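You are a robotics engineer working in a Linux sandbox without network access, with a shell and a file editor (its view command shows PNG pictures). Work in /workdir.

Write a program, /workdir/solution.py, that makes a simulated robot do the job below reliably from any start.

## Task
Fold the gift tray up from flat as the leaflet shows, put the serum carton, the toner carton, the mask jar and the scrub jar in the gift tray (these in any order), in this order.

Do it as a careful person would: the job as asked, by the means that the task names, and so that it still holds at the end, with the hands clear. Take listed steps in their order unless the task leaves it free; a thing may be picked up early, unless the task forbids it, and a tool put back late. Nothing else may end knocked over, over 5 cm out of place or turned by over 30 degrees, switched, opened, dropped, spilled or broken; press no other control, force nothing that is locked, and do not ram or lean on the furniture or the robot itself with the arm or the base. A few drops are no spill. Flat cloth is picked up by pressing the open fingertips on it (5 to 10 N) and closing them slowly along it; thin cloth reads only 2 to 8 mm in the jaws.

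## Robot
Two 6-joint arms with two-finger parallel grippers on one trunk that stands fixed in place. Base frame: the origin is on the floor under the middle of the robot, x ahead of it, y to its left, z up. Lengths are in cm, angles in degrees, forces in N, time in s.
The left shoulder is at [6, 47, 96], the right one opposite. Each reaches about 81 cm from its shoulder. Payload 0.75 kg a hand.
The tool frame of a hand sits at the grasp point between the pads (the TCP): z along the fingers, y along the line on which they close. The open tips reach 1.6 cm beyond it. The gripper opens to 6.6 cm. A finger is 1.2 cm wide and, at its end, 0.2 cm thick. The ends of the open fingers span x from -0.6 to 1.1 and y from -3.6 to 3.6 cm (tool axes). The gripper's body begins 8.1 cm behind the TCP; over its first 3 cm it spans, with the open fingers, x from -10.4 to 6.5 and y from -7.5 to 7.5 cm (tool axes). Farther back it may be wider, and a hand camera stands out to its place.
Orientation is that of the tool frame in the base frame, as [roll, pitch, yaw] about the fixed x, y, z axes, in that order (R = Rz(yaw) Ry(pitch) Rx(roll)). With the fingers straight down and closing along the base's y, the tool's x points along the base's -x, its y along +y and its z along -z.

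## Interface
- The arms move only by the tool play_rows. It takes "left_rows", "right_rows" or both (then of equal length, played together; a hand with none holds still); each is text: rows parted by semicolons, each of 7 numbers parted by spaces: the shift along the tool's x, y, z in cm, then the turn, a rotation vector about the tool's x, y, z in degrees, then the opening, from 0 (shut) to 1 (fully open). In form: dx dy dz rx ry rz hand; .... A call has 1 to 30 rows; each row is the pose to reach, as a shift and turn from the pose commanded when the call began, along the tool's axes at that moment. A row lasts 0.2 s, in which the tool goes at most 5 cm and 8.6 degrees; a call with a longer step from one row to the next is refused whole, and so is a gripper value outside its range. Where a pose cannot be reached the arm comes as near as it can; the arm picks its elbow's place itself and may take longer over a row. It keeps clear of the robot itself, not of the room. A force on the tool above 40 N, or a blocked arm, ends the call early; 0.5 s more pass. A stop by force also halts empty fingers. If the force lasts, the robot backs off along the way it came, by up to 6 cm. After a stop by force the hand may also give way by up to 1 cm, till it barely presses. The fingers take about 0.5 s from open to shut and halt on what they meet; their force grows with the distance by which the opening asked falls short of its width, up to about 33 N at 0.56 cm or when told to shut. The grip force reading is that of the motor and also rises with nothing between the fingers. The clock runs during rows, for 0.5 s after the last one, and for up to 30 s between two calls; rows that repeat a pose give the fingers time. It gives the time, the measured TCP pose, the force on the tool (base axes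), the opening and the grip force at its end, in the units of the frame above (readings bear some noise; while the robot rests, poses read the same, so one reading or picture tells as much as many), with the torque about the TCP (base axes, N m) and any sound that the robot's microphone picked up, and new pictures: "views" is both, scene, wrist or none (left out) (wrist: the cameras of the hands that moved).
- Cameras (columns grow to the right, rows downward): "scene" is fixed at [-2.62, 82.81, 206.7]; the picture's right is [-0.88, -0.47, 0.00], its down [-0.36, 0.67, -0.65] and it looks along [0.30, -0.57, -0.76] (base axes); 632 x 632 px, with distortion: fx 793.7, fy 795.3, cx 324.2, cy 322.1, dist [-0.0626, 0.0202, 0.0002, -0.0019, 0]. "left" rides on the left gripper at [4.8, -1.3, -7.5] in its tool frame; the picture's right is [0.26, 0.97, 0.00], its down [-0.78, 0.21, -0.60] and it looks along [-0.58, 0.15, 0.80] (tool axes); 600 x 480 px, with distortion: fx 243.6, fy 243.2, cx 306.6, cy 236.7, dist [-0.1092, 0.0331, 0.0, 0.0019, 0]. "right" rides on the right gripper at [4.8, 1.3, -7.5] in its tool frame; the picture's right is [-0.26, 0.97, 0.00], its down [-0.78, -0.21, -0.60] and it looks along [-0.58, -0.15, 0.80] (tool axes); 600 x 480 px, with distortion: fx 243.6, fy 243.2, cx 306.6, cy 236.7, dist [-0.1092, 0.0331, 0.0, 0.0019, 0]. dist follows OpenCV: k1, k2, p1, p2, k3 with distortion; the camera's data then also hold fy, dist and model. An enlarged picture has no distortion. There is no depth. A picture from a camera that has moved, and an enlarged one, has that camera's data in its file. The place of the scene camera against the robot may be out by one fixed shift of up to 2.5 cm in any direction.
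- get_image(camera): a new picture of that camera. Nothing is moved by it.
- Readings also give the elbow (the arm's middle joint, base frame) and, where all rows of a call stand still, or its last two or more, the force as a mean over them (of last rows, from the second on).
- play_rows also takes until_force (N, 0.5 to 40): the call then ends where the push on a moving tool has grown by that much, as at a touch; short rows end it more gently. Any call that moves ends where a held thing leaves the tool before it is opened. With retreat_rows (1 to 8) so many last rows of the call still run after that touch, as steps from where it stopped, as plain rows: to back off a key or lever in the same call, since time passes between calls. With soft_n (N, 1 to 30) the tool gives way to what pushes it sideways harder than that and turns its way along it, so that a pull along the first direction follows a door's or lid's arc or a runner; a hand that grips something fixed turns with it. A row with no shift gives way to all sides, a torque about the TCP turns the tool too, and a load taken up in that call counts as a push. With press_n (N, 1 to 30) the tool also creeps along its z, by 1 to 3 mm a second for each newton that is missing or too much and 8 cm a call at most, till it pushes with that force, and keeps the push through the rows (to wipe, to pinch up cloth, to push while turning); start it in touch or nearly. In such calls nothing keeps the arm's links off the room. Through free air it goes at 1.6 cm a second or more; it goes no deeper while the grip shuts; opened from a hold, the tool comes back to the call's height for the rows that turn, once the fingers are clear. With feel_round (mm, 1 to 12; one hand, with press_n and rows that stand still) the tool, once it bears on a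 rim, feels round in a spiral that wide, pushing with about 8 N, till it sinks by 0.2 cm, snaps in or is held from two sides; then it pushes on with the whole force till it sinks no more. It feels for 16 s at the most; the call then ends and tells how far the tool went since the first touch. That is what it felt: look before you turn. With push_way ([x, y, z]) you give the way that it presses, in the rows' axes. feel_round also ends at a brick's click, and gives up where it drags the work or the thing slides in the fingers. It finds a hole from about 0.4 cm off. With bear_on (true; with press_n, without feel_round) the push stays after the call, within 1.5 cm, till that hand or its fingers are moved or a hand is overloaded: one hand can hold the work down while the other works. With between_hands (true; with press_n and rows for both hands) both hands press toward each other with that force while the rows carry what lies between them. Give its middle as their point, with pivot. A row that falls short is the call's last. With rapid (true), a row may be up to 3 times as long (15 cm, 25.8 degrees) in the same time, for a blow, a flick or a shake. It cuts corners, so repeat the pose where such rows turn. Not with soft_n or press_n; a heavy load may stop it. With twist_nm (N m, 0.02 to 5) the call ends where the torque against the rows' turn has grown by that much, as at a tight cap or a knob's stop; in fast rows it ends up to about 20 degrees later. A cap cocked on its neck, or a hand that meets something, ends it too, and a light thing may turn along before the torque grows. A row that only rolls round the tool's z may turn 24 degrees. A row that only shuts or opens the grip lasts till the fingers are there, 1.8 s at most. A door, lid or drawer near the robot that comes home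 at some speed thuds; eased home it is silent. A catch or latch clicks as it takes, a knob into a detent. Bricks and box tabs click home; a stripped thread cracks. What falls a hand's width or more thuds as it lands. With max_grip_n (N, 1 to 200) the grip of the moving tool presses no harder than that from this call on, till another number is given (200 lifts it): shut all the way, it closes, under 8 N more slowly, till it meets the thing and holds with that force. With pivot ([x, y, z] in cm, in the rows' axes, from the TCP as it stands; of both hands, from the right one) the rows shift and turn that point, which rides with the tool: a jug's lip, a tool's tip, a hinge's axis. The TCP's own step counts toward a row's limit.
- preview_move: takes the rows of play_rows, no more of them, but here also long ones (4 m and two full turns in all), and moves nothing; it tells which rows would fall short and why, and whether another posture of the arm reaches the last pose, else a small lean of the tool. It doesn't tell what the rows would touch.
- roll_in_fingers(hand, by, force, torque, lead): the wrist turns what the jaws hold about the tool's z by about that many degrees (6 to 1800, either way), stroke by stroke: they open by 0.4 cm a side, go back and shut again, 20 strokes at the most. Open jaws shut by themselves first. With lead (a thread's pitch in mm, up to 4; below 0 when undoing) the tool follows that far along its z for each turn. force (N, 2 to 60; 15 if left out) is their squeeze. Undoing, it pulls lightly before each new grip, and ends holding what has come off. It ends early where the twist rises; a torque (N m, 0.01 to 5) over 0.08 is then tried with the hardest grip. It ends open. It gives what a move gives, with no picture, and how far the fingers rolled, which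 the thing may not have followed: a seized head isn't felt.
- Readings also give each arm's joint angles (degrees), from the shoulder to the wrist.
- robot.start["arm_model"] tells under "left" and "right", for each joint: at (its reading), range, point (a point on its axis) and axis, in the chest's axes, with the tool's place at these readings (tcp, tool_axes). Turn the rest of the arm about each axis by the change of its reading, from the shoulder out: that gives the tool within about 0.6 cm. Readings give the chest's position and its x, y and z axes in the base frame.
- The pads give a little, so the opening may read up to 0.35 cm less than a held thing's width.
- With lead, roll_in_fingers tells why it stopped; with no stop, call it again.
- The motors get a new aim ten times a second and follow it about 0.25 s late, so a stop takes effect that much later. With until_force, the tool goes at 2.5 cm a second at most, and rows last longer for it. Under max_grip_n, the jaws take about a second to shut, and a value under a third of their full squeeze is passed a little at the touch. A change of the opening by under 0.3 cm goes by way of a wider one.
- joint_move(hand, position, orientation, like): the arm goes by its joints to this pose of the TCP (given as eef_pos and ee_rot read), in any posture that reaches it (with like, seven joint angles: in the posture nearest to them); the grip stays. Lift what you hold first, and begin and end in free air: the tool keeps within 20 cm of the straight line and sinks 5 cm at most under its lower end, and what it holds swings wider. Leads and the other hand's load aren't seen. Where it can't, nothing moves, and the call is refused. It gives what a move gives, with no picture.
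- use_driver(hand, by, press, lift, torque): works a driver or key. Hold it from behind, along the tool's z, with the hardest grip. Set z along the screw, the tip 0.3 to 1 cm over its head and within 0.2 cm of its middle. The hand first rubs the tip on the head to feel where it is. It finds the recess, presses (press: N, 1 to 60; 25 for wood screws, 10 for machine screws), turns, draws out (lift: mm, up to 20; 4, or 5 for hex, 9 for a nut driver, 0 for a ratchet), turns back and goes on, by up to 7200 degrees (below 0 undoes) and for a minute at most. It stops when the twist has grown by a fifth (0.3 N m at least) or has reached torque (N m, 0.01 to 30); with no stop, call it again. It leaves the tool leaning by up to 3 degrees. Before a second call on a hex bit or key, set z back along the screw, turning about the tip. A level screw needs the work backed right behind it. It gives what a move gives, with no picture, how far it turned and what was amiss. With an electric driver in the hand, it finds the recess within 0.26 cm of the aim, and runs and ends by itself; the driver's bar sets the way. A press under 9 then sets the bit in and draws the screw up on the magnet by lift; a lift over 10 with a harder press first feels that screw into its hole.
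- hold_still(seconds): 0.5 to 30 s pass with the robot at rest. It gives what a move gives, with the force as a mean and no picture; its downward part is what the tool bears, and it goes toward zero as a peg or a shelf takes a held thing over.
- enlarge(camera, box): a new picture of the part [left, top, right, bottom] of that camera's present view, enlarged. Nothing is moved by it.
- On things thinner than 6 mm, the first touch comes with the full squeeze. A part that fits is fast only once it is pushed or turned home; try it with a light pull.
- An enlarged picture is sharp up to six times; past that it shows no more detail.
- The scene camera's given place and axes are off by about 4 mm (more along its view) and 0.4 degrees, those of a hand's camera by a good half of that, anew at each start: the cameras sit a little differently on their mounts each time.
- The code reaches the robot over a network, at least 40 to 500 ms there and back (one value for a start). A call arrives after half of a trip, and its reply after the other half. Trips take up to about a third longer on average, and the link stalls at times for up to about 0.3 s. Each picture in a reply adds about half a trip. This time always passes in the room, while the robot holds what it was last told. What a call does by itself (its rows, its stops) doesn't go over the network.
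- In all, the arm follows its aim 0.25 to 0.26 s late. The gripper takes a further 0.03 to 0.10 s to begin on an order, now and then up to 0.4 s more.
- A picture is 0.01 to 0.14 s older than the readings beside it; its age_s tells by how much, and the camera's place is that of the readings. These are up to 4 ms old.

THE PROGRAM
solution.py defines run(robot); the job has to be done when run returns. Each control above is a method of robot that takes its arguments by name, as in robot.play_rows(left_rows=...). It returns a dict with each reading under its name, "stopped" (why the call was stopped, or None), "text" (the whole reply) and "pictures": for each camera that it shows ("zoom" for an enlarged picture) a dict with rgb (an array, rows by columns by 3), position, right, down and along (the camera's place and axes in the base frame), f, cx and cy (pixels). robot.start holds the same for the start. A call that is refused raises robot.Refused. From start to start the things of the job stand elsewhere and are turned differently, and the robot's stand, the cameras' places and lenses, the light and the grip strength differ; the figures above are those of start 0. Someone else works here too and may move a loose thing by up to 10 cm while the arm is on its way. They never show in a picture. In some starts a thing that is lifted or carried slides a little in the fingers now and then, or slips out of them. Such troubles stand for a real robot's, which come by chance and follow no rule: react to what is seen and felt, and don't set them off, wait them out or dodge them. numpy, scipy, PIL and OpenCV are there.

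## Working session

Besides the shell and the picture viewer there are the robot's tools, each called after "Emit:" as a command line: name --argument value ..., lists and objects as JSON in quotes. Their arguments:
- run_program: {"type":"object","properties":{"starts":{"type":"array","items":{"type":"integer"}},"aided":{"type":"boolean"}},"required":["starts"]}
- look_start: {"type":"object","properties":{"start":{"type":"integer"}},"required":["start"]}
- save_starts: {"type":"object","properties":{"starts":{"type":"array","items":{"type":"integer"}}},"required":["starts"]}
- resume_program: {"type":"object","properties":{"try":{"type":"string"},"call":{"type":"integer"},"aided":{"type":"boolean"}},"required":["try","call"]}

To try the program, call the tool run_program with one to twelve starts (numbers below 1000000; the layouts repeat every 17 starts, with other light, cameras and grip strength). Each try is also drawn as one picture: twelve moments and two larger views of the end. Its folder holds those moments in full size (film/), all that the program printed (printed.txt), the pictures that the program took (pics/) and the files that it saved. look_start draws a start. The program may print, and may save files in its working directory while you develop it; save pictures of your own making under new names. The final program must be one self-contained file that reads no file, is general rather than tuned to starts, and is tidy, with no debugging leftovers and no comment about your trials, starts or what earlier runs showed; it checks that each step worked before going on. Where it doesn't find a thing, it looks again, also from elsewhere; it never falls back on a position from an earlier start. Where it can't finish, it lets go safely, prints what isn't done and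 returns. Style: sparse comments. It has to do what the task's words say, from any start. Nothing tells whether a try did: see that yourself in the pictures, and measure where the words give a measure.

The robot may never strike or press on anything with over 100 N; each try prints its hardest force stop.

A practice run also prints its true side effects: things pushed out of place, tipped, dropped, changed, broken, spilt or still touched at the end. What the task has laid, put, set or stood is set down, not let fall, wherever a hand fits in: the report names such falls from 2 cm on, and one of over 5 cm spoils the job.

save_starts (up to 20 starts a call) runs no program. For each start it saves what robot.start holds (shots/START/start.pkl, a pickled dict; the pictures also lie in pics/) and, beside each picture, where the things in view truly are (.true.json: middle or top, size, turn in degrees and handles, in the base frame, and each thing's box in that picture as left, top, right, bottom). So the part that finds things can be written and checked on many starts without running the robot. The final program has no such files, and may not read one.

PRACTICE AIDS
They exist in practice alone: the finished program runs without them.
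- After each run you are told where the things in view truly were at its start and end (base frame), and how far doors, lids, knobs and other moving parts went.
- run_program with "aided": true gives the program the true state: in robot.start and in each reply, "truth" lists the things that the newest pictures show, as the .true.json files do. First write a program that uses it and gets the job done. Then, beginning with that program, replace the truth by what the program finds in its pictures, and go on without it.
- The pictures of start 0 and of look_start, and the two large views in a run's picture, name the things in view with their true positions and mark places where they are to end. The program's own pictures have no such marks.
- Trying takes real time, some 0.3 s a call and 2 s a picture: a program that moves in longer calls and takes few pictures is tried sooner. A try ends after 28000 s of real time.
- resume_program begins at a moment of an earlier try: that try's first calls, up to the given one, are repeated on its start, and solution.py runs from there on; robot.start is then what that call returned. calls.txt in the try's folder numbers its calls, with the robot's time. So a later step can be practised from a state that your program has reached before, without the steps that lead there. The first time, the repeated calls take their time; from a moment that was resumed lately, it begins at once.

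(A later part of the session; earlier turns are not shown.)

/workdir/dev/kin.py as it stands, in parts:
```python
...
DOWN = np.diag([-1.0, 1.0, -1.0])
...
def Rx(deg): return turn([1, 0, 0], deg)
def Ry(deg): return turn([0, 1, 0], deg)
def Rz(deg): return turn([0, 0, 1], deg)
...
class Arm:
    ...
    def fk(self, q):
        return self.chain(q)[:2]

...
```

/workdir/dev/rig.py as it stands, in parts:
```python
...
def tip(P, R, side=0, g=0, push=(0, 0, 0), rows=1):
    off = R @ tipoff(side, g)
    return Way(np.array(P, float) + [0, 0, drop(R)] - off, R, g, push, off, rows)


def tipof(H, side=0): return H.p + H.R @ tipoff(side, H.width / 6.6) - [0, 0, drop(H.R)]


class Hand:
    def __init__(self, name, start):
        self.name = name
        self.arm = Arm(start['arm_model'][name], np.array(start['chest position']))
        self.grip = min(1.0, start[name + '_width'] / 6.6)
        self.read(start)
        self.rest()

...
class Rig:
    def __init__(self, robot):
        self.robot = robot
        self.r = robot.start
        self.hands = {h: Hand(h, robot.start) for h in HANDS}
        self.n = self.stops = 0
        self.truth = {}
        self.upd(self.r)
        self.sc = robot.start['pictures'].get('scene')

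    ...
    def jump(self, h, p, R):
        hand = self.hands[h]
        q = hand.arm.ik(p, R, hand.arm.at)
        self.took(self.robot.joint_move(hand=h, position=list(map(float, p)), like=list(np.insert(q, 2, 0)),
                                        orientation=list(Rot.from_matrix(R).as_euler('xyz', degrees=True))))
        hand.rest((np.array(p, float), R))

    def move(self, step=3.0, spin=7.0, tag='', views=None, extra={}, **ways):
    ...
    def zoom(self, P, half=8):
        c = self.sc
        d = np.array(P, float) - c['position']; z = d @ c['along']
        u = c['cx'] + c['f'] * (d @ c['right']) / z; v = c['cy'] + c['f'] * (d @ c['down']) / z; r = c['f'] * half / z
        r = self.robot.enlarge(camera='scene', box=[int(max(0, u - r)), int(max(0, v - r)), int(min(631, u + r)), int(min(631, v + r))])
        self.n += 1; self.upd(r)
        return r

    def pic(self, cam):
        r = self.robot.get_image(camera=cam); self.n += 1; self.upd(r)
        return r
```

View /tmp/m.png

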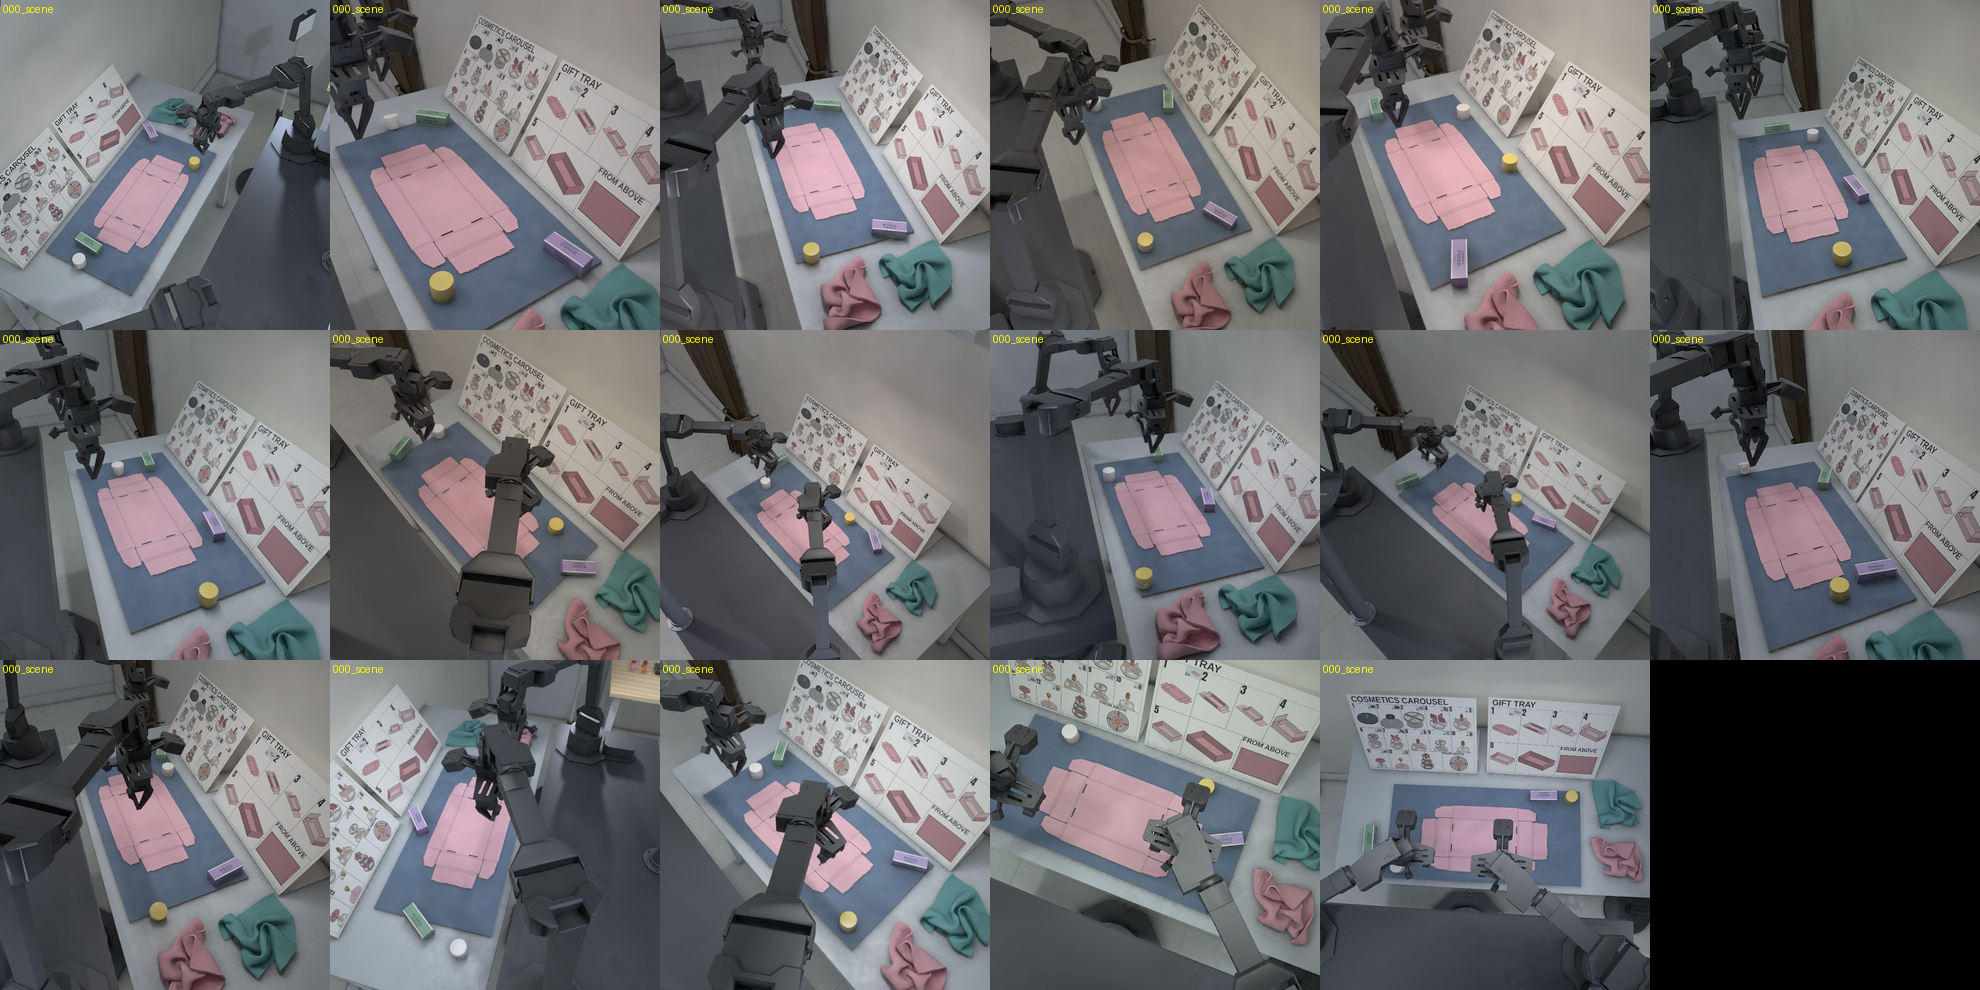

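```bash
cd /workdir; python3 - <<'E'
import pickle
d=pickle.load(open('shots/16/start.pkl','rb'))
open('dev/res16.py','w').write('ARM_MODEL='+repr(d['arm_model'])+'\nSCENE='+repr({k:(v.tolist() if hasattr(v,'tolist') else v) for k,v in d['pictures']['scene'].items() if k!='rgb'})+'\n')
print(d['arm_model']); print({k:v for k,v in d['pictures']['scene'].items() if k!='rgb'}); print(d.keys())
E
cat > dev/com.py <<'E'
NAME={1:'left',-1:'right'}
class X:
    def __init__(S,robot):
        if 'arm_model' not in robot.start:
            robot.start['arm_model']=ARM_MODEL
        S.g=g=Rig(robot)
        if g.sc is None: g.sc={k:np.array(v) if isinstance(v,list) else v for k,v in SCENE.items()}
        if 'gift tray' not in g.truth: g.pic('scene')
        S.frame()
    def frame(S):
        T=S.g.truth['gift tray']; S.c,S.Y=np.array([*T['centre'][:2],74.8]),Rz(T['yaw']+90)
    def W(S,u,v,z): return S.c+S.Y@np.array([u,v,z])
    def loc(S,P): return (S.Y.T@(P-S.c)).round(1)
    def ori(S,s,lean,pitch,spin=90): return S.Y@Rx(-s*lean)@Ry(pitch)@Rz(-spin*s)@DOWN
    def go(S,s,ways,**k): S.g.move(**{NAME[s]:ways},**k)
    def H(S,s): return S.g.hands[NAME[s]]
    def hold(S,s,u,v,R,F=24,up=3):
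        S.go(s,[tip(S.W(u,v,up),R)]); S.go(s,[tip(S.W(u,v,0.3),R,push=(0,0,-4))],step=0.7)
        P=tipof(S.H(s)); S.go(s,[tip(P,R,push=(0,0,-F))],tag='hold')
    def lift(S,s,up=3):
        H=S.H(s); S.go(s,[tip(tipof(H)+[0,0,up],H.arm.fk(H.goal)[1],0,H.grip)])
    def a(S,n): return S.g.truth['gift tray '+n]['now']
E
cat > dev/e12.py <<'E'
def run(robot):
    S=X(robot); g=S.g; W=S.W
    for s in (1,-1): g.jump(NAME[s],W(0,s*14,14),S.ori(s,25,0))
    for p in (-1,1):
        s=-p
        S.frame(); R=S.ori(s,35,0)
        S.go(s,[tip(W(0,s*6,9),R)]); S.hold(s,0,s*6,R,F=15)
        for d in (-1,1):
            S.frame()
            w=np.radians(S.a({-1:'front wall',1:'back wall'}[d]))
            R=S.ori(p,20,-5); side=-d*p
            def at(v,m,z=1.8,gr=1,sd=side): return tip(W(d*(7.15+3*np.cos(w)-m),p*v,z),R,sd,gr)
            S.go(p,[at(16,-3.3,8,0)]); S.go(p,[at(16,-3.3,1.5,0)],tag='outside')
            S.go(p,[at(15.8,0,1.5,0.4),at(15.3,2.3)],step=1,tag='e45')
            S.go(p,[at(13,3.8),at(11,4.0)],step=1,tag='e100')
            S.go(p,[at(9,3.4),at(8,2.8)],step=1,tag='e140'); g.zoom(W(0,p*10,3),12)
            pin=lambda gr,z=1.8,rows=1: tip(W(d*7.0,p*8,z),R,0,gr,rows=rows)
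            S.go(p,[pin(0.6),pin(0.2,rows=3),pin(0.2,rows=2)],step=1,tag='pinch'); print(S.H(p).width)
            S.go(p,[pin(0.1,rows=2),pin(0.1,rows=2)],step=1,tag='pinch'); print(S.H(p).width); g.zoom(W(0,p*10,3),12)
            S.go(p,[at(8,2.8,rows if 0 else 1.8),at(7,3.5,2),at(5,3.5,4),at(5,3.5,9)],step=1,tag='release')
        S.go(p,[tip(W(0,p*12,12),S.ori(p,25,0))])
        S.lift(s,9); g.zoom(W(0,0,3),20)
        S.go(s,[tip(W(0,s*12,12),S.ori(s,25,0))])
E
./mk dev/kin.py dev/res16.py dev/rig.py dev/com.py dev/e12.py
```

```text
{'left': {'at': [52.77, 21.49, 0.01, 76.76, -0.09, 83.03, 52.63], 'range': [[-175.0, 175.0], [-104.0, 70.0], [0.0, 0.0], [2.0, 178.0], [-175.0, 175.0], [-105.0, 126.0], [-175.0, 175.0]], 'point': [[6.0, 47.0, -4.81], [6.0, 47.0, 0.0], [6.0, 47.0, 0.0], [16.0, 33.84, 25.73], [27.98, 18.08, 22.87], [33.97, 10.2, 21.43], [33.84, 10.4, 10.96]], 'axis': [[0.0, 0.0, -1.0], [0.7962, 0.605, 0.0], [0.0, 0.0, 0.0], [0.7962, 0.605, 0.0], [-0.5988, 0.788, 0.1434], [0.7963, 0.6049, 0.0016], [0.0122, -0.0187, 0.9998]], 'slides': [False, False, False, False, False, False, False], 'tcp': [33.73, 10.57, 1.46], 'tool_axes': [[-0.9999, 0.0017, 0.0114], [0.0019, 0.9998, 0.0187], [-0.0114, 0.0187, -0.9998]]}, 'right': {'at': [50.76, 10.53, 0.0, 85.34, 0.07, 85.44, 50.45], 'range': [[-175.0, 175.0], [-104.0, 70.0], [0.0, 0.0], [2.0, 178.0], [-175.0, 175.0], [-105.0, 126.0], [-175.0, 175.0]], 'point': [[6.0, -47.0, -4.8], [6.0, -47.0, 0.0], [6.0, -47.0, 0.0], [13.17, -38.22, 28.41], [25.76, -22.81, 26.36], [32.05, -15.11, 25.34], [31.89, -15.28, 14.87]], 'axis': [[0.0, 0.0, 1.0], [-0.7745, 0.6326, 0.0], [0.0, 0.0, 0.0], [-0.7745, 0.6326, 0.0], [0.6293, 0.7704, -0.1022], [-0.7744, 0.6327, 0.0013], [-0.0154, -0.0169, -0.9997]], 'slides': [False, False, False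, False, False, False, False], 'tcp': [31.75, -15.44, 5.37], 'tool_axes': [[-0.9999, -0.0044, 0.0147], [-0.0046, 0.9998, -0.0168], [-0.0146, -0.0169, -0.9998]]}}
{'position': array([ 26.08, -10.82, 181.94]), 'right': array([ 0.0578, -0.9983,  0.    ]), 'down': array([-0.9811, -0.0568, -0.1847]), 'along': array([ 0.1844,  0.0107, -0.9828]), 'f': 562.7, 'cx': 324.2, 'cy': 322.1, 'fy': 563.8, 'dist': array([-0.0626,  0.0202,  0.0002, -0.0019,  0.    ]), 'model': 'radial', 'age_s': 0.031}
dict_keys(['stopped', 'text', 'time', 'left_eef_pos', 'left_ee_rot', 'left_contact_force', 'left_torque', 'left_width', 'left_grasp_force', 'left_joint angles', 'left_elbow', 'right_eef_pos', 'right_ee_rot', 'right_contact_force', 'right_torque', 'right_width', 'right_grasp_force', 'right_joint angles', 'right_elbow', 'chest position', 'chest axes', 'pictures', 'arm_model'])
```

Emit:
resume_program --try "028_start16" --call 39 --aided true

```text
start 16: the program crashed; ended at 139 s after 48 calls; force stops 0; side effects: gift tray is still touched; gift tray left back ear is still touched; picture: runs/029_start16/film.png
truly, at the start (base frame, cm): gift tray middle [43.8, -9.3, 74.9], turned -89.0 degrees; serum carton middle [41.3, 32.9, 75.7], turned -177.0 degrees; gift tray inside top [44.2, -9.3, 75.1], turned -89.0 degrees; toner carton middle [60.9, -30.5, 76.5], turned -88.0 degrees; mask jar middle [31.8, 21.2, 76.8], turned 28.0 degrees; scrub jar middle [61.0, -40.9, 76.8], turned 49.0 degrees; gift tray left front ear middle [34.1, 6.0, 74.9], turned to 0.0 degrees (shut 90.0, open 0.0); gift tray left inner wall middle [43.6, 11.6, 74.9], turned to 0.0 degrees (shut 90.0, open 0.0); gift tray left wall top middle [43.6, 8.7, 74.9], turned to 0.0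 degrees (shut 90.0, open 0.0); gift tray left outer wall middle [43.7, 5.9, 74.9], turned to 0.0 degrees (shut 90.0, open 0.0); gift tray front wall middle [34.1, -9.4, 74.9], turned to 0.0 degrees (shut 90.0, open 0.0); gift tray right front ear middle [34.4, -24.8, 74.9], turned to 0.0 degrees (shut 90.0, open 0.0); gift tray left back ear middle [53.3, 6.2, 74.9], turned to 0.0 degrees (shut 90.0, open 0.0); gift tray right outer wall middle [44.0, -24.4, 74.9], turned to 0.0 degrees (shut 90.0, open 0.0); blue work board middle [45.8, -9.3, 74.4], turned -89.0 degrees; gift tray right wall top middle [44.0, -27.3, 74.9], turned to 0.0 degrees (shut 90.0, open 0.0)
truly, at the end (base frame, cm): gift tray middle [43.2, -9.5, 74.9], turned -94.0 degrees; serum carton middle [41.3, 32.9, 75.7], turned -177.0 degrees; gift tray inside top [43.6, -9.5, 75.1], turned -94.0 degrees; toner carton middle [60.8, -30.5, 76.5], turned -88.0 degrees; mask jar middle [31.8, 21.2, 76.8], turned 28.0 degrees; scrub jar middle [60.9, -40.9, 76.8], turned 49.0 degrees; gift tray left back ear middle [49.0, 0.9, 78.1], turned to 116.4 degrees (shut 90.0, open 0.0); gift tray right front ear middle [37.6, -21.3, 78.2], turned to 90.8 degrees (shut 90.0, open 0.0); gift tray right back ear middle [47.1, -21.9, 78.1], turned to 92.8 degrees (shut 90.0, open 0.0); blue work board middle [45.8, -9.3, 74.4], turned -89.0 degrees; gift tray right outer wall middle [42.1, -24.6, 75.0], turned to 0.1 degrees (shut 90.0, open 0.0); gift tray left outer wall middle [44.3, 5.6, 75.0], turned to 0.1 degrees (shut 90.0, open 0.0); gift tray front wall middle [35.4, -8.9, 77.4], turned to 74.0 degrees (shut 90.0, open 0.0); gift tray left wall top middle [44.5, 8.5, 75.0], turned to -0.0 degrees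 (shut 90.0, open 0.0); gift tray back wall middle [51.0, -10.1, 77.4], turned to 74.4 degrees (shut 90.0, open 0.0); gift tray right wall top middle [41.9, -27.5, 75.0], turned to -0.0 degrees (shut 90.0, open 0.0)
truly, parts that move: gift tray left front ear turns from 90 (shut) to 0 (open) degrees: 0 at the start, -25.6 to 172 on the way, 98.3 at the end; gift tray left inner wall turns from 90 (shut) to 0 (open) degrees: 0 at the start, 0 to 0 on the way, -0 at the end; gift tray left wall top turns from 90 (shut) to 0 (open) degrees: 0 at the start, 0 to 0 on the way, -0 at the end; gift tray left outer wall turns from 90 (shut) to 0 (open) degrees: 0 at the start, 0 to 2 on the way, 0.1 at the end; gift tray front wall turns from 90 (shut) to 0 (open) degrees: 0 at the start, 0 to 146.7 on the way, 74 at the end; gift tray right front ear turns from 90 (shut) to 0 (open) degrees: 0 at the start, -25.6 to 172 on the way, 90.8 at the end; gift tray left back ear turns from 90 (shut) to 0 (open) degrees: 0 at the start, -2.9 to 116.4 on the way, 116.4 at the end; gift tray right outer wall turns from 90 (shut) to 0 (open) degrees: 0 at the start, 0 to 2.6 on the way, 0.1 at the end
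=33 bw=72 fw=78 lbe=-3 lfe=-15 rbe=93 rfe=91 T[43.3, -9.3, 74.9] -94.0
[36] outside l p[33.23  7.79 78.14] e[0.   0.04 0.01] F[ 1.2 -1.5  2.4] q5=27 bw=72 fw=78 lbe=-3 lfe=-15 rbe=93 rfe=91 T[43.2, -9.4, 74.9] -94.0
[37] e45 l p[35.08  6.75 77.99] e[-0.4  -0.05 -0.17] F[-4.2  5.6  1.3] q5=30 bw=72 fw=89 lbe=-3 lfe=46 rbe=93 rfe=91 T[43.2, -9.4, 74.9] -94.0
[38] e100 l p[37.08  2.71 78.05] e[ 0.21  0.32 -0.11] F[-2.9  6.9  1.2] q5=36 bw=72 fw=78 lbe=-3 lfe=114 rbe=93 rfe=91 T[43.2, -9.4, 74.9] -94.0
[39] e140 l p[35.68 -0.25 77.97] e[ 0.21  0.27 -0.19] F[-3.3  6.4  1.8] q5=37 bw=71 fw=76 lbe=-3 lfe=152 rbe=93 rfe=91 T[43.2, -9.4, 74.9] -94.0
[41] pinch l p[36.69 -0.4  78.34] e[-0.07  0.11 -0.09] F[-4.5  6.5  3.2] q5=39 bw=71 fw=82 lbe=-3 lfe=172 rbe=93 rfe=91 T[43.2, -9.4, 74.9] -94.0
0.9
[42] pinch l p[36.79 -0.5  78.35] e[ 0.03  0.01 -0.08] F[-3.5  4.8  1.2] q5=39 bw=71 fw=83 lbe=-3 lfe=172 rbe=93 rfe=91 T[43.2, -9.5, 74.9] -94.0
0.85
[44] release l p[35.85 -3.57 85.1 ] e[-0.11 -0.01 -0.26] F[ 0.5 -0.2 -2.5] q5=50 bw=71 fw=74 lbe=-3 lfe=98 rbe=93 rfe=91 T[43.2, -9.5, 74.9] -94.0
[46] outside l p[55.87  6.22 78.08] e[ 0.29  0.24 -0.05] F[ 1.2 -1.   2.1] q5=64 bw=71 fw=74 lbe=-3 lfe=98 rbe=93 rfe=91 T[43.2, -9.5, 74.9] -94.0
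[47] e45 l p[53.56  6.01 78.6 ] e[ 0.33  0.46 -0.1 ] F[11.2 -7.4 -3. ] q5=58 bw=88 fw=74 lbe=48 lfe=98 rbe=93 rfe=91 T[43.2, -9.5, 74.9] -94.0
[48] e100 l p[51.27  1.68 78.46] e[ 0.04  0.31 -0.24] F[-8.9  9.5  1.7] q5=60 bw=74 fw=74 lbe=116 lfe=98 rbe=93 rfe=91 T[43.2, -9.5, 74.9] -94.0
Traceback (most recent call last):
  File "solution.py", line 253, in run
    S.go(p,[at(9,3.4),at(8,2.8)],step=1,tag='e140'); g.zoom(W(0,p*10,3),12)
    ~~~~^^^^^^^^^^^^^^^^^^^^^^^^^^^^^^^^^^^^^^^^^^^
  File "solution.py", line 230, in go
    def go(S,s,ways,**k): S.g.move(**{NAME[s]:ways},**k)
                          ~~~~~~~~^^^^^^^^^^^^^^^^^^^^^^
  File "solution.py", line 174, in move
    paths = {h: self.hands[h].plan(w, step, spin) for h, w in ways.items() if w}
                ~~~~~~~~~~~~~~~~~~^^^^^^^^^^^^^^^
  File "solution.py", line 128, in plan
    raise RuntimeError(f'the {self.name} hand cannot reach {np.round(w.p, 1)} {q}')
RuntimeError: the left hand cannot reach [51.7 -0.7 78.7] [ 42.51  71.94  22.34  13.06  69.58 -53.49]
```

```bash
cd /workdir; cat runs/029_start16/printed.txt | head -30; ./mont 600 3 runs/029_start16/pics/*zoom.png; ls runs/029_start16/pics; tail -3 runs/029_start16/calls.txt
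```

```text
[6] hold l p[43.59 -2.6  77.24] e[-0.16  0.18 -0.01] F[  6.5 -11.6  10.2] q5=44 bw=75 fw=78 lbe=-3 lfe=-15 rbe=-3 rfe=-15 T[43.4, -9.7, 74.9] -94.0
[8] outside r p[ 31.14 -25.02  78.26] e[0.09 0.16 0.13] F[0.5 0.  1.6] q5=17 bw=75 fw=78 lbe=-3 lfe=-15 rbe=-3 rfe=-15 T[43.4, -9.7, 74.9] -94.0
[9] e45 r p[ 33.25 -24.56  78.12] e[-0.16 -0.01 -0.04] F[-5.2 -3.3  1.6] q5=19 bw=75 fw=91 lbe=-3 lfe=-15 rbe=-3 rfe=43 T[43.4, -9.7, 74.9] -94.0
[10] e100 r p[ 35.58 -20.53  78.22] e[ 0.17 -0.15  0.06] F[-2.6 -3.3  2.6] q5=21 bw=75 fw=79 lbe=-3 lfe=-15 rbe=-3 rfe=120 T[43.4, -9.7, 74.9] -94.0
[11] e140 r p[ 34.56 -17.45  78.1 ] e[ 0.14 -0.15 -0.06] F[-1.9 -4.8  2. ] q5=21 bw=75 fw=76 lbe=-3 lfe=-15 rbe=-3 rfe=155 T[43.4, -9.7, 74.9] -94.0
[13] pinch r p[ 35.88 -17.43  78.51] e[0.18 0.06 0.08] F[-0.8 -1.   0.6] q5=22 bw=75 fw=79 lbe=-3 lfe=-15 rbe=-3 rfe=169 T[43.4, -9.7, 74.9] -94.0
1.56
[14] pinch r p[ 35.9  -17.46  78.5 ] e[0.2  0.03 0.07] F[-2.8 -1.2  1.3] q5=22 bw=75 fw=81 lbe=-3 lfe=-15 rbe=-3 rfe=172 T[43.4, -9.7, 74.9] -94.0
0.88
[16] release r p[ 35.26 -14.43  85.21] e[-0.07 -0.07 -0.15] F[-0.1 -1.3 -3.4] q5=33 bw=75 fw=74 lbe=-3 lfe=-15 rbe=-3 rfe=99 T[43.4, -9.7, 74.9] -94.0
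[18] outside r p[ 53.34 -26.84  78.22] e[ 0.   -0.1   0.09] F[0.9 0.7 2.8] q5=42 bw=75 fw=74 lbe=-3 lfe=-15 rbe=-3 rfe=99 T[43.4, -9.6, 74.9] -94.0
[19] e45 r p[ 51.25 -26.33  78.53] e[ 0.18 -0.35 -0.17] F[ 6.9  1.2 -3.7] q5=40 bw=91 fw=74 lbe=-3 lfe=-15 rbe=50 rfe=99 T[43.4, -9.6, 74.9] -94.0
[20] e100 r p[ 49.59 -21.79  78.54] e[-0.09 -0.21 -0.16] F[-5.9 -4.5  1.5] q5=38 bw=74 fw=74 lbe=-3 lfe=-15 rbe=114 rfe=99 T[43.4, -9.6, 74.9] -94.0
[21] e140 r p[ 50.99 -18.84  78.54] e[-0.09 -0.17 -0.16] F[-6.4 -2.9  1.3] q5=41 bw=73 fw=74 lbe=-3 lfe=-15 rbe=151 rfe=99 T[43.4, -9.6, 74.9] -94.0
[23] pinch r p[ 49.81 -18.53  78.59] e[ 0.15 -0.06  0.16] F[5.7 3.1 0.2] q5=39 bw=86 fw=74 lbe=-3 lfe=-15 rbe=168 rfe=99 T[43.4, -9.6, 74.9] -94.0
1.6
[24] pinch r p[ 49.75 -18.52  78.62] e[ 0.09 -0.05  0.19] F[3.8 1.2 0. ] q5=39 bw=90 fw=74 lbe=-3 lfe=-15 rbe=172 rfe=99 T[43.4, -9.6, 74.9] -94.0
0.96
[26] release r p[ 50.62 -15.56  85.72] e[ 0.03  0.06 -0.18] F[-0.5  0.  -3.5] q5=50 bw=71 fw=74 lbe=-3 lfe=-15 rbe=98 rfe=99 T[43.4, -9.6, 74.9] -94.0
[34] hold r p[ 42.64 -16.17  77.28] e[-0.11 -0.03 -0.01] F[7.6 7.5 8.2] q5=33 bw=72 fw=78 lbe=-3 lfe=-15 rbe=93 rfe=91 T[43.3, -9.3, 74.9] -94.0
[36] outside l p[33.23  7.79 78.14] e[0.   0.04 0.01] F[ 1.2 -1.5  2.4] q5=27 bw=72 fw=78 lbe=-3 lfe=-15 rbe=93 rfe=91 T[43.2, -9.4, 74.9] -94.0
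[37] e45 l p[35.08  6.75 77.99] e[-0.4  -0.05 -0.17] F[-4.2  5.6  1.3] q5=30 bw=72 fw=89 lbe=-3 lfe=46 rbe=93 rfe=91 T[43.2, -9.4, 74.9] -94.0
[38] e100 l p[37.08  2.71 78.05] e[ 0.21  0.32 -0.11] F[-2.9  6.9  1.2] q5=36 bw=72 fw=78 lbe=-3 lfe=114 rbe=93 rfe=91 T[43.2, -9.4, 74.9] -94.0
[39] e140 l p[35.68 -0.25 77.97] e[ 0.21  0.27 -0.19] F[-3.3  6.4  1.8] q5=37 bw=71 fw=76 lbe=-3 lfe=152 rbe=93 rfe=91 T[43.2, -9.4, 74.9] -94.0
[41] pinch l p[36.69 -0.4  78.34] e[-0.07  0.11 -0.09] F[-4.5  6.5  3.2] q5=39 bw=71 fw=82 lbe=-3 lfe=172 rbe=93 rfe=91 T[43.2, -9.4, 74.9] -94.0
0.9
[42] pinch l p[36.79 -0.5  78.35] e[ 0.03  0.01 -0.08] F[-3.5  4.8  1.2] q5=39 bw=71 fw=83 lbe=-3 lfe=172 rbe=93 rfe=91 T[43.2, -9.5, 74.9] -94.0
0.85
[44] release l p[35.85 -3.57 85.1 ] e[-0.11 -0.01 -0.26] F[ 0.5 -0.2 -2.5] q5=50 bw=71 fw=74 lbe=-3 lfe=98 rbe=93 rfe=91 T[43.2, -9.5, 74.9] -94.0
[46] outside l p[55.87  6.22 78.08] e[ 0.29  0.24 -0.05] F[ 1.2 -1.   2.1] q5=64 bw=71 fw=74 lbe=-3 lfe=98 rbe=93 rfe=91 T[43.2, -9.5, 74.9] -94.0
050_zoom.json
050_zoom.png
065_zoom.json
065_zoom.png
069_zoom.json
069_zoom.png
078_zoom.json
078_zoom.png
082_zoom.json
082_zoom.png
087_zoom.json
087_zoom.png
100_zoom.json
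100_zoom.png
104_zoom.json
104_zoom.png
85 135.6 s play_rows
86 137.0 s play_rows
87 138.9 s play_rows
```

View /tmp/m.png

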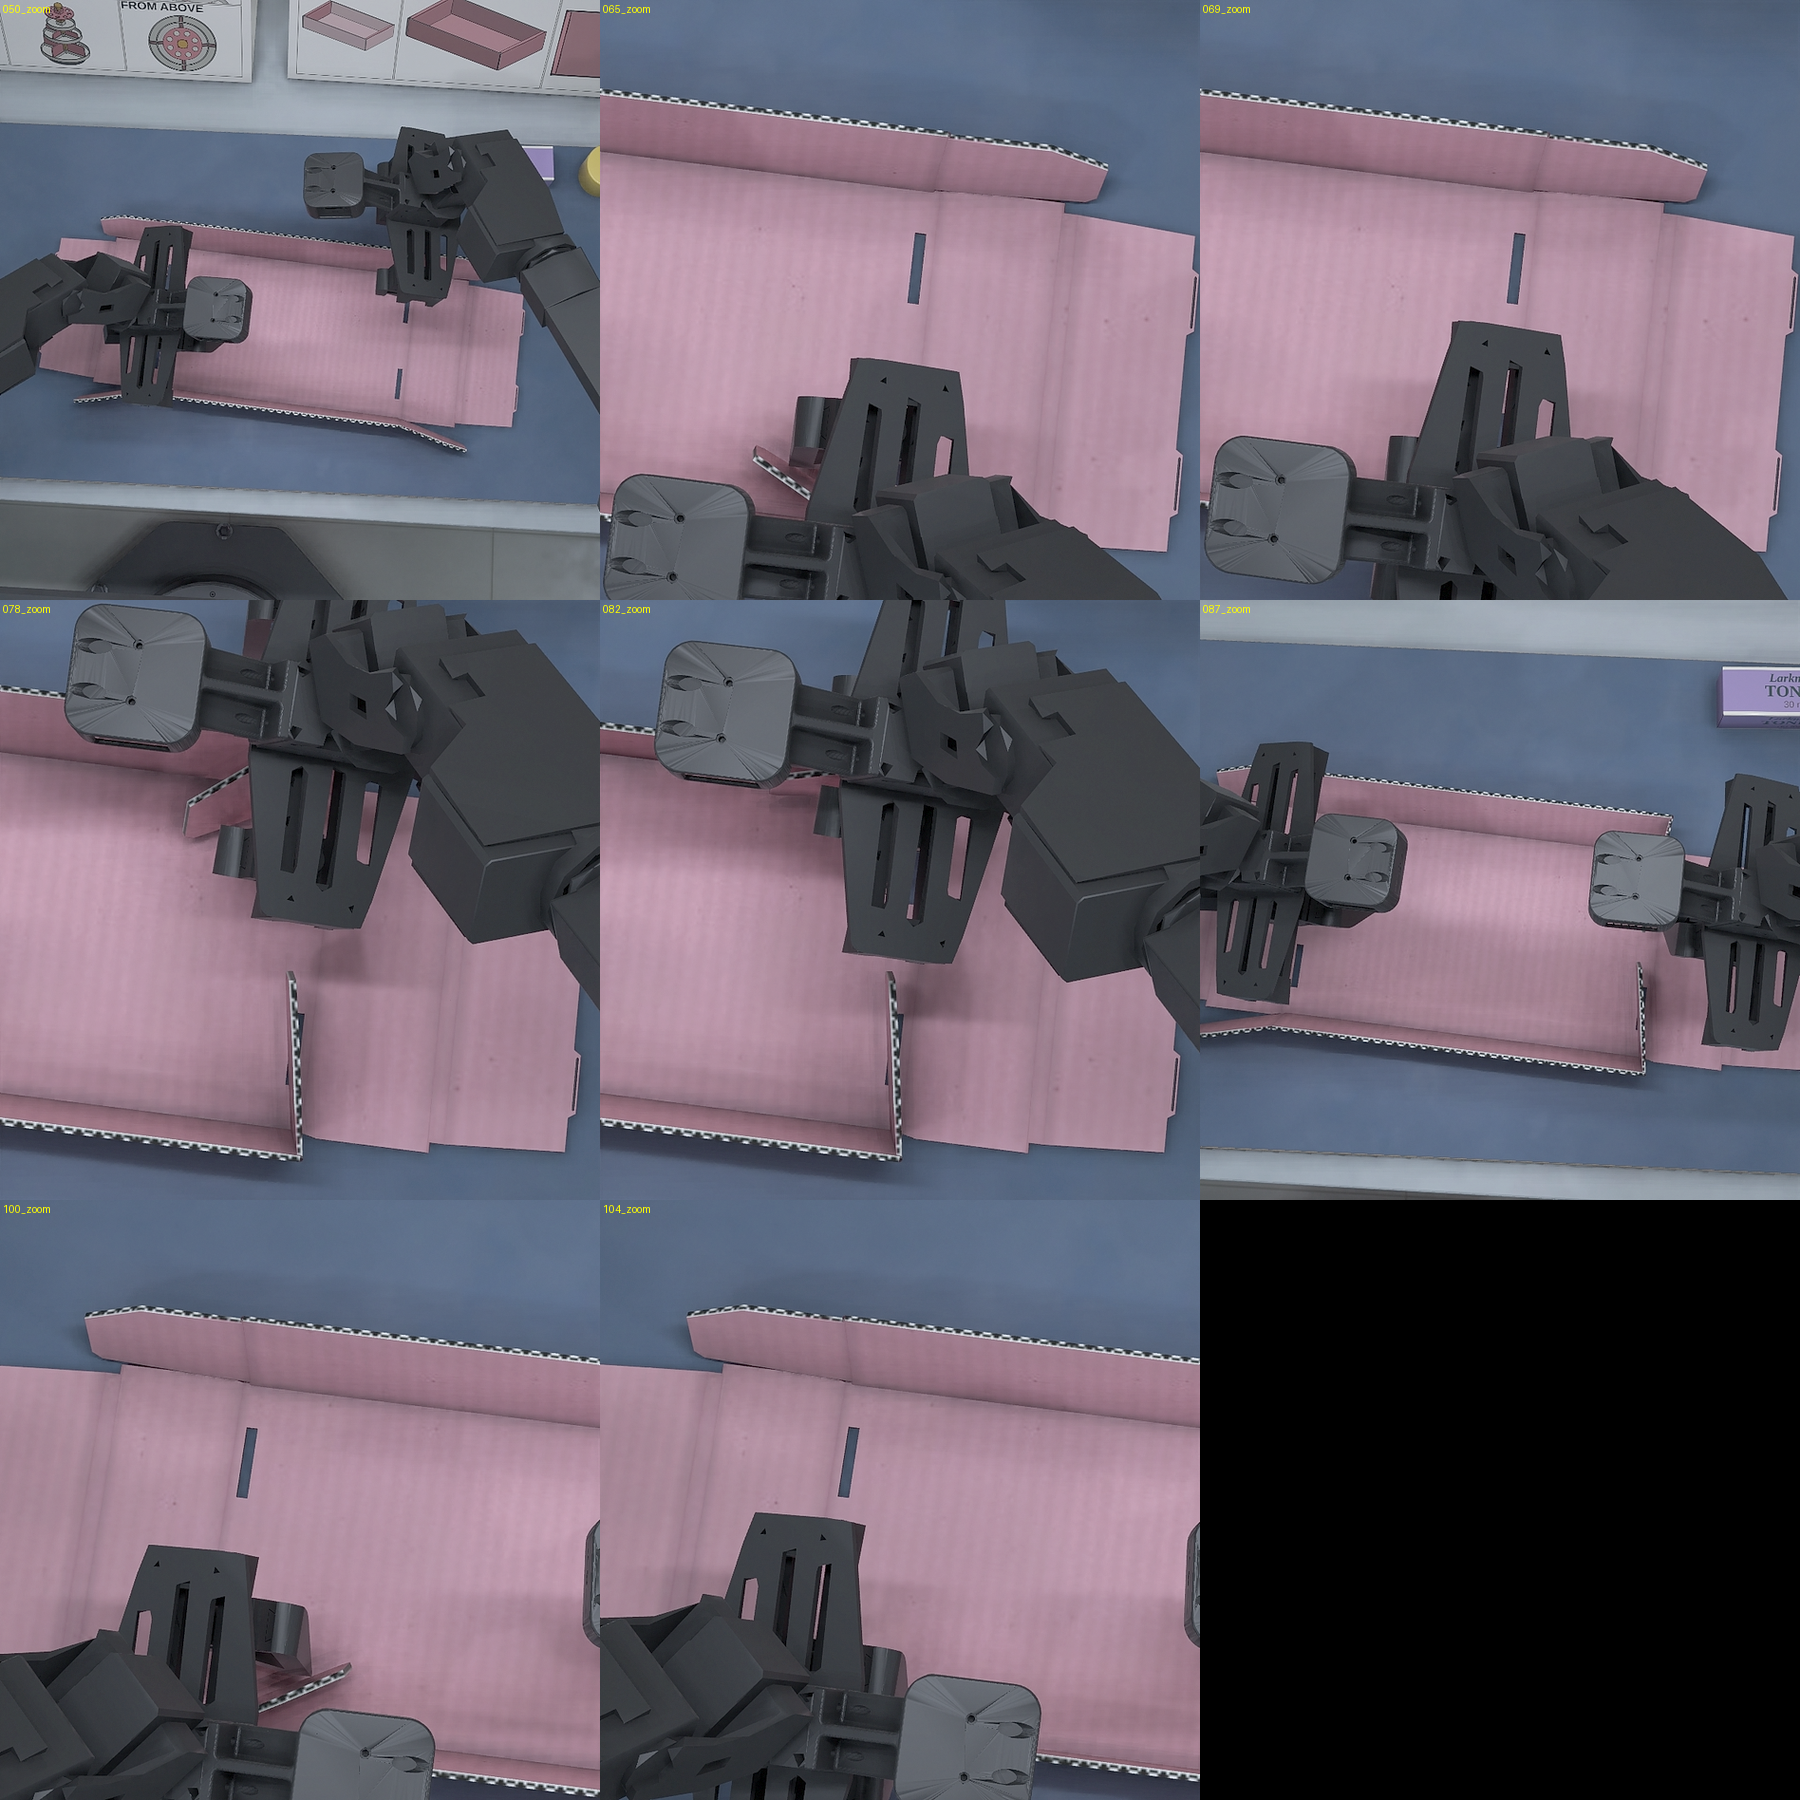

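```bash
cd /workdir; cat > dev/e13.py <<'E'
def run(robot):
    S=X(robot); g=S.g; W=S.W
    p,s,d=1,-1,1
    w=np.radians(74); R=S.ori(p,30,-10); side=-d*p
    def at(v,m,z=1.8,gr=1,sd=side): return tip(W(d*(7.15+3*np.cos(w)-m),p*v,z),R,sd,gr)
    S.go(p,[at(8.5,3.4),at(7.5,2.8)],step=1,tag='e140')
    pin=lambda gr,z=1.8,rows=1: tip(W(d*7.0,p*7.5,z),R,0,gr,rows=rows)
    S.go(p,[pin(0.6),pin(0.2,rows=3),pin(0.1,rows=2),pin(0.1,rows=2)],step=1,tag='pinch'); print(S.H(p).width)
    S.go(p,[at(7.5,2.8,1.8),at(7,3.5,2),at(5,3.5,4),at(5,3.5,9)],step=1,tag='release')
    S.go(p,[tip(W(0,p*12,12),S.ori(p,25,0))])
    S.lift(s,10)
    S.go(s,[tip(W(0,s*12,12),S.ori(s,25,0))]); g.zoom(W(0,0,3),22)
    p,s=-1,1
    S.frame()
    g.jump(NAME[s],W(0,s*10,13),S.ori(s,35,0)); g.jump(NAME[p],W(0,p*22,13),S.ori(p,8,0,0))
    S.go(s,[tip(W(0,s*4,9),S.ori(s,35,0))]); S.hold(s,0,s*4,S.ori(s,35,0)); S.frame()
    HP=S.H(p); R=S.ori(p,8,0,0); F=7
    def out(v,z,push=(0,0),R=R): return tip(W(0,p*v,z),R,p,1,push=S.Y@[0,p*push[0],push[1]])
    S.go(p,[out(24.3,3)]); S.go(p,[out(24.3,-0.2,(0,-3))],step=0.8); z0=tipof(HP,p)[2]-74.8
    S.go(p,[out(23.3,z0,(-3,-3)),out(23.3,z0,(-F,-3))],step=1,tag='push')
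    def arc(a,F):
        b=np.radians(a); return out(12.6+10.7*np.cos(b),z0+10.7*np.sin(b),(-F*np.cos(b),1.5-F*np.sin(b)))
    S.go(p,[arc(a,F) for a in range(3,22,3)],step=0.6,tag='l21')
    S.go(p,[arc(a,F-2) for a in range(25,61,5)],step=1,tag='l60'); g.zoom(W(0,p*14,3),14)
    S.go(p,[arc(a,2) for a in (50,40,30)]+[out(26,4.5),out(26,9)],tag='free'); g.zoom(W(0,p*14,3),14)
E
./mk dev/kin.py dev/res16.py dev/rig.py dev/com.py dev/e13.py
```

```text
(no output)
```

Emit:
resume_program --try "029_start16" --call 87 --aided true

```text
start 16: the program ran to its end; ended at 170 s after 21 calls; force stops 0; side effects: gift tray is still touched; picture: runs/030_start16/film.png
truly, at the start (base frame, cm): gift tray middle [43.8, -9.3, 74.9], turned -89.0 degrees; serum carton middle [41.3, 32.9, 75.7], turned -177.0 degrees; gift tray inside top [44.2, -9.3, 75.1], turned -89.0 degrees; toner carton middle [60.9, -30.5, 76.5], turned -88.0 degrees; mask jar middle [31.8, 21.2, 76.8], turned 28.0 degrees; scrub jar middle [61.0, -40.9, 76.8], turned 49.0 degrees; gift tray left front ear middle [34.1, 6.0, 74.9], turned to 0.0 degrees (shut 90.0, open 0.0); gift tray left inner wall middle [43.6, 11.6, 74.9], turned to 0.0 degrees (shut 90.0, open 0.0); gift tray left wall top middle [43.6, 8.7, 74.9], turned to 0.0 degrees (shut 90.0, open 0.0); gift tray left outer wall middle [43.7, 5.9, 74.9], turned to 0.0 degrees (shut 90.0, open 0.0); gift tray front wall middle [34.1, -9.4, 74.9], turned to 0.0 degrees (shut 90.0, open 0.0); gift tray right front ear middle [34.4, -24.8, 74.9], turned to 0.0 degrees (shut 90.0, open 0.0); gift tray left back ear middle [53.3, 6.2, 74.9], turned to 0.0 degrees (shut 90.0, open 0.0); gift tray right outer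 wall middle [44.0, -24.4, 74.9], turned to 0.0 degrees (shut 90.0, open 0.0); blue work board middle [45.8, -9.3, 74.4], turned -89.0 degrees; gift tray right wall top middle [44.0, -27.3, 74.9], turned to 0.0 degrees (shut 90.0, open 0.0)
truly, at the end (base frame, cm): gift tray middle [43.0, -9.7, 74.9], turned -93.0 degrees; serum carton middle [41.3, 32.9, 75.7], turned -177.0 degrees; gift tray inside top [43.4, -9.7, 75.1], turned -93.0 degrees; toner carton middle [60.8, -30.5, 76.5], turned -88.0 degrees; mask jar middle [31.8, 21.2, 76.8], turned 28.0 degrees; scrub jar middle [60.9, -40.9, 76.8], turned 49.0 degrees; blue work board middle [45.8, -9.3, 74.4], turned -89.0 degrees; gift tray left front ear middle [39.0, 2.4, 78.2], turned to 96.9 degrees (shut 90.0, open 0.0); gift tray front wall middle [35.2, -9.2, 77.4], turned to 73.9 degrees (shut 90.0, open 0.0); gift tray left back ear middle [48.9, 1.8, 78.4], turned to 97.3 degrees (shut 90.0, open 0.0); gift tray back wall middle [51.1, -10.2, 77.3], turned to 67.9 degrees (shut 90.0, open 0.0); gift tray right inner wall middle [41.7, -30.5, 75.5], turned to 1.9 degrees (shut 90.0, open 0.0); gift tray left outer wall middle [43.9, 5.4, 75.0], turned to 0.2 degrees (shut 90.0, open 0.0); gift tray right wall top middle [41.9, -27.7, 75.0], turned to 8.1 degrees (shut 90.0, open 0.0); gift tray right outer wall middle [42.1, -24.8, 74.9], turned to 0.0 degrees (shut 90.0, open 0.0); gift tray left wall top middle [44.1, 8.3, 75.0], turned to -0.0 degrees (shut 90.0, open 0.0)
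truly, parts that move: gift tray left front ear turns from 90 (shut) to 0 (open) degrees: 0 at the start, -15.2 to 172 on the way, 96.9 at the end; gift tray left inner wall turns from 90 (shut) to 0 (open) degrees: 0 at the start, 0 to 0 on the way, -0 at the end; gift tray left wall top turns from 90 (shut) to 0 (open) degrees: 0 at the start, 0 to 0 on the way, -0 at the end; gift tray left outer wall turns from 90 (shut) to 0 (open) degrees: 0 at the start, 0 to 0.2 on the way, 0.2 at the end; gift tray front wall turns from 90 (shut) to 0 (open) degrees: 0 at the start, 0 to 90.5 on the way, 73.9 at the end; gift tray right front ear turns from 90 (shut) to 0 (open) degrees: 0 at the start, -15.2 to 172 on the way, 85.4 at the end; gift tray left back ear turns from 90 (shut) to 0 (open) degrees: 0 at the start, -2.9 to 172 on the way, 97.3 at the end; gift tray right outer wall turns from 90 (shut) to 0 (open) degrees: 0 at the start, 0 to 0.1 on the way, 0 at the end
[1] e140 l p[51.79 -1.84 78.07] e[-0.22 -0.01 -0.88] F[-9.3 10.2  1.5] q5=49 bw=58 fw=74 lbe=148 rbe=97 rfe=93 T[43.3, -9.7, 74.9] -94.0
[2] pinch l p[50.37 -2.18 78.28] e[-0.2  -0.16 -0.17] F[ 1.7  1.3 -0.1] q5=46 bw=92 fw=74 lbe=172 lfe=97 rbe=97 rfe=93 T[43.2, -9.7, 75.0] -93.0
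1.13
[3] release l p[50.98 -4.61 85.48] e[-0.16 -0.33 -0.67] F[ 1.  -0.7 -3.7] q5=60 bw=68 fw=74 lbe=98 lfe=97 rbe=97 rfe=93 T[43.2, -9.7, 74.9] -93.0
[13] hold l p[42.68 -5.08 77.18] e[-0.28  0.21 -0.1 ] F[  6.8 -14.5  17.9] q5=44 bw=68 fw=74 lbe=97 lfe=97 rbe=97 rfe=85 T[43.0, -9.9, 74.9] -93.0
[16] push r p[ 42.29 -30.15  76.99] e[ 0.1  -0.01  0.12] F[ -4.9 -13.9  11.7] q5=38 bw=68 fw=74 lbe=97 lfe=97 rbe=97 rfe=85 T[43.0, -9.9, 74.9] -93.0
[17] l21 r p[ 42.3  -28.54  80.86] e[0.07 0.89 0.16] F[-1.3 -8.1 -0.6] q5=43 bw=68 fw=74 lbe=97 lfe=97 rbe=97 rfe=85 riw=17 rwt=28 T[43.0, -9.7, 74.9] -93.0
[18] l60 r p[ 41.92 -23.78  86.03] e[-0.55  1.02 -0.11] F[-3.3 -2.3 -1.8] q5=53 bw=68 fw=74 lbe=97 lfe=97 rbe=97 rfe=85 riw=17 rwt=8 T[43.0, -9.7, 74.9] -93.0
[20] free r p[ 42.16 -32.81  85.74] e[ 0.11  0.03 -0.12] F[ 0.1  0.  -2.2] q5=51 bw=68 fw=74 lbe=97 lfe=97 rbe=97 rfe=85 riw=2 rwt=8 T[43.0, -9.7, 74.9] -93.0
```

```bash
cd /workdir; ls pics | head -30; ./mont 600 3 runs/030_start16/pics/*zoom.png; ls runs/030_start16/pics;  tail -22 runs/030_start16/calls.txt | tr '\n' '|'; grep -l zoom -r runs/002_start16/calls.txt; ls runs/002_start16/pics runs/003_start1/pics
```

```text
119_zoom.json
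119_zoom.png
133_zoom.json
133_zoom.png
136_zoom.json
136_zoom.png
87 135.9 s play_rows|88 137.6 s play_rows|89 142.2 s play_rows|90 145.1 s play_rows|91 146.6 s play_rows|92 148.2 s play_rows|93 149.3 s play_rows|94 149.5 s enlarge|95 150.7 s joint_move|96 152.9 s joint_move|97 154.0 s play_rows|98 155.1 s play_rows|99 156.6 s play_rows|100 158.1 s play_rows|101 159.4 s play_rows|102 160.9 s play_rows|103 162.3 s play_rows|104 164.4 s play_rows|105 166.7 s play_rows|106 166.9 s enlarge|107 169.2 s play_rows|108 169.4 s enlarge|runs/002_start16/pics:
000_left.json
000_left.png
000_right.json
000_right.png
000_scene.json
000_scene.png
001_zoom.json
001_zoom.png
002_zoom.json
002_zoom.png
003_zoom.json
003_zoom.png
004_zoom.json
004_zoom.png
005_zoom.json
005_zoom.png
006_zoom.json
006_zoom.png

runs/003_start1/pics:
000_left.json
000_left.png
000_right.json
000_right.png
000_scene.json
000_scene.png
001_left.json
001_left.png
001_right.json
001_right.png
001_scene.json
001_scene.png
002_zoom.json
002_zoom.png
004_zoom.json
004_zoom.png
007_zoom.json
007_zoom.png
009_zoom.json
009_zoom.png
010_right.json
010_right.png
010_scene.json
010_scene.png
011_zoom.json
011_zoom.png
013_zoom.json
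013_zoom.png
```

View /tmp/m.png

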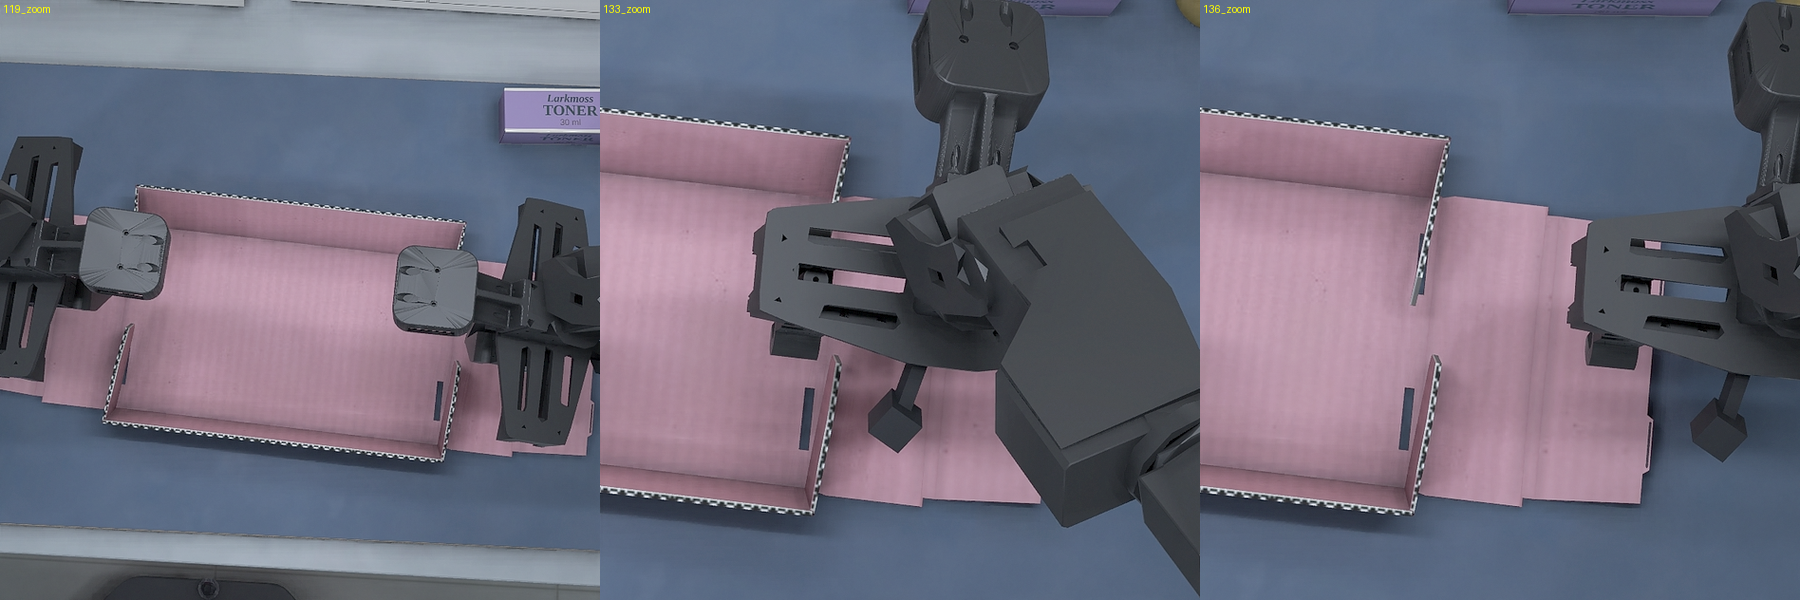

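```bash
cd /workdir; ./mont 560 3 runs/002_start16/pics/00[1-6]_zoom.png
```

```text
(no output)
```

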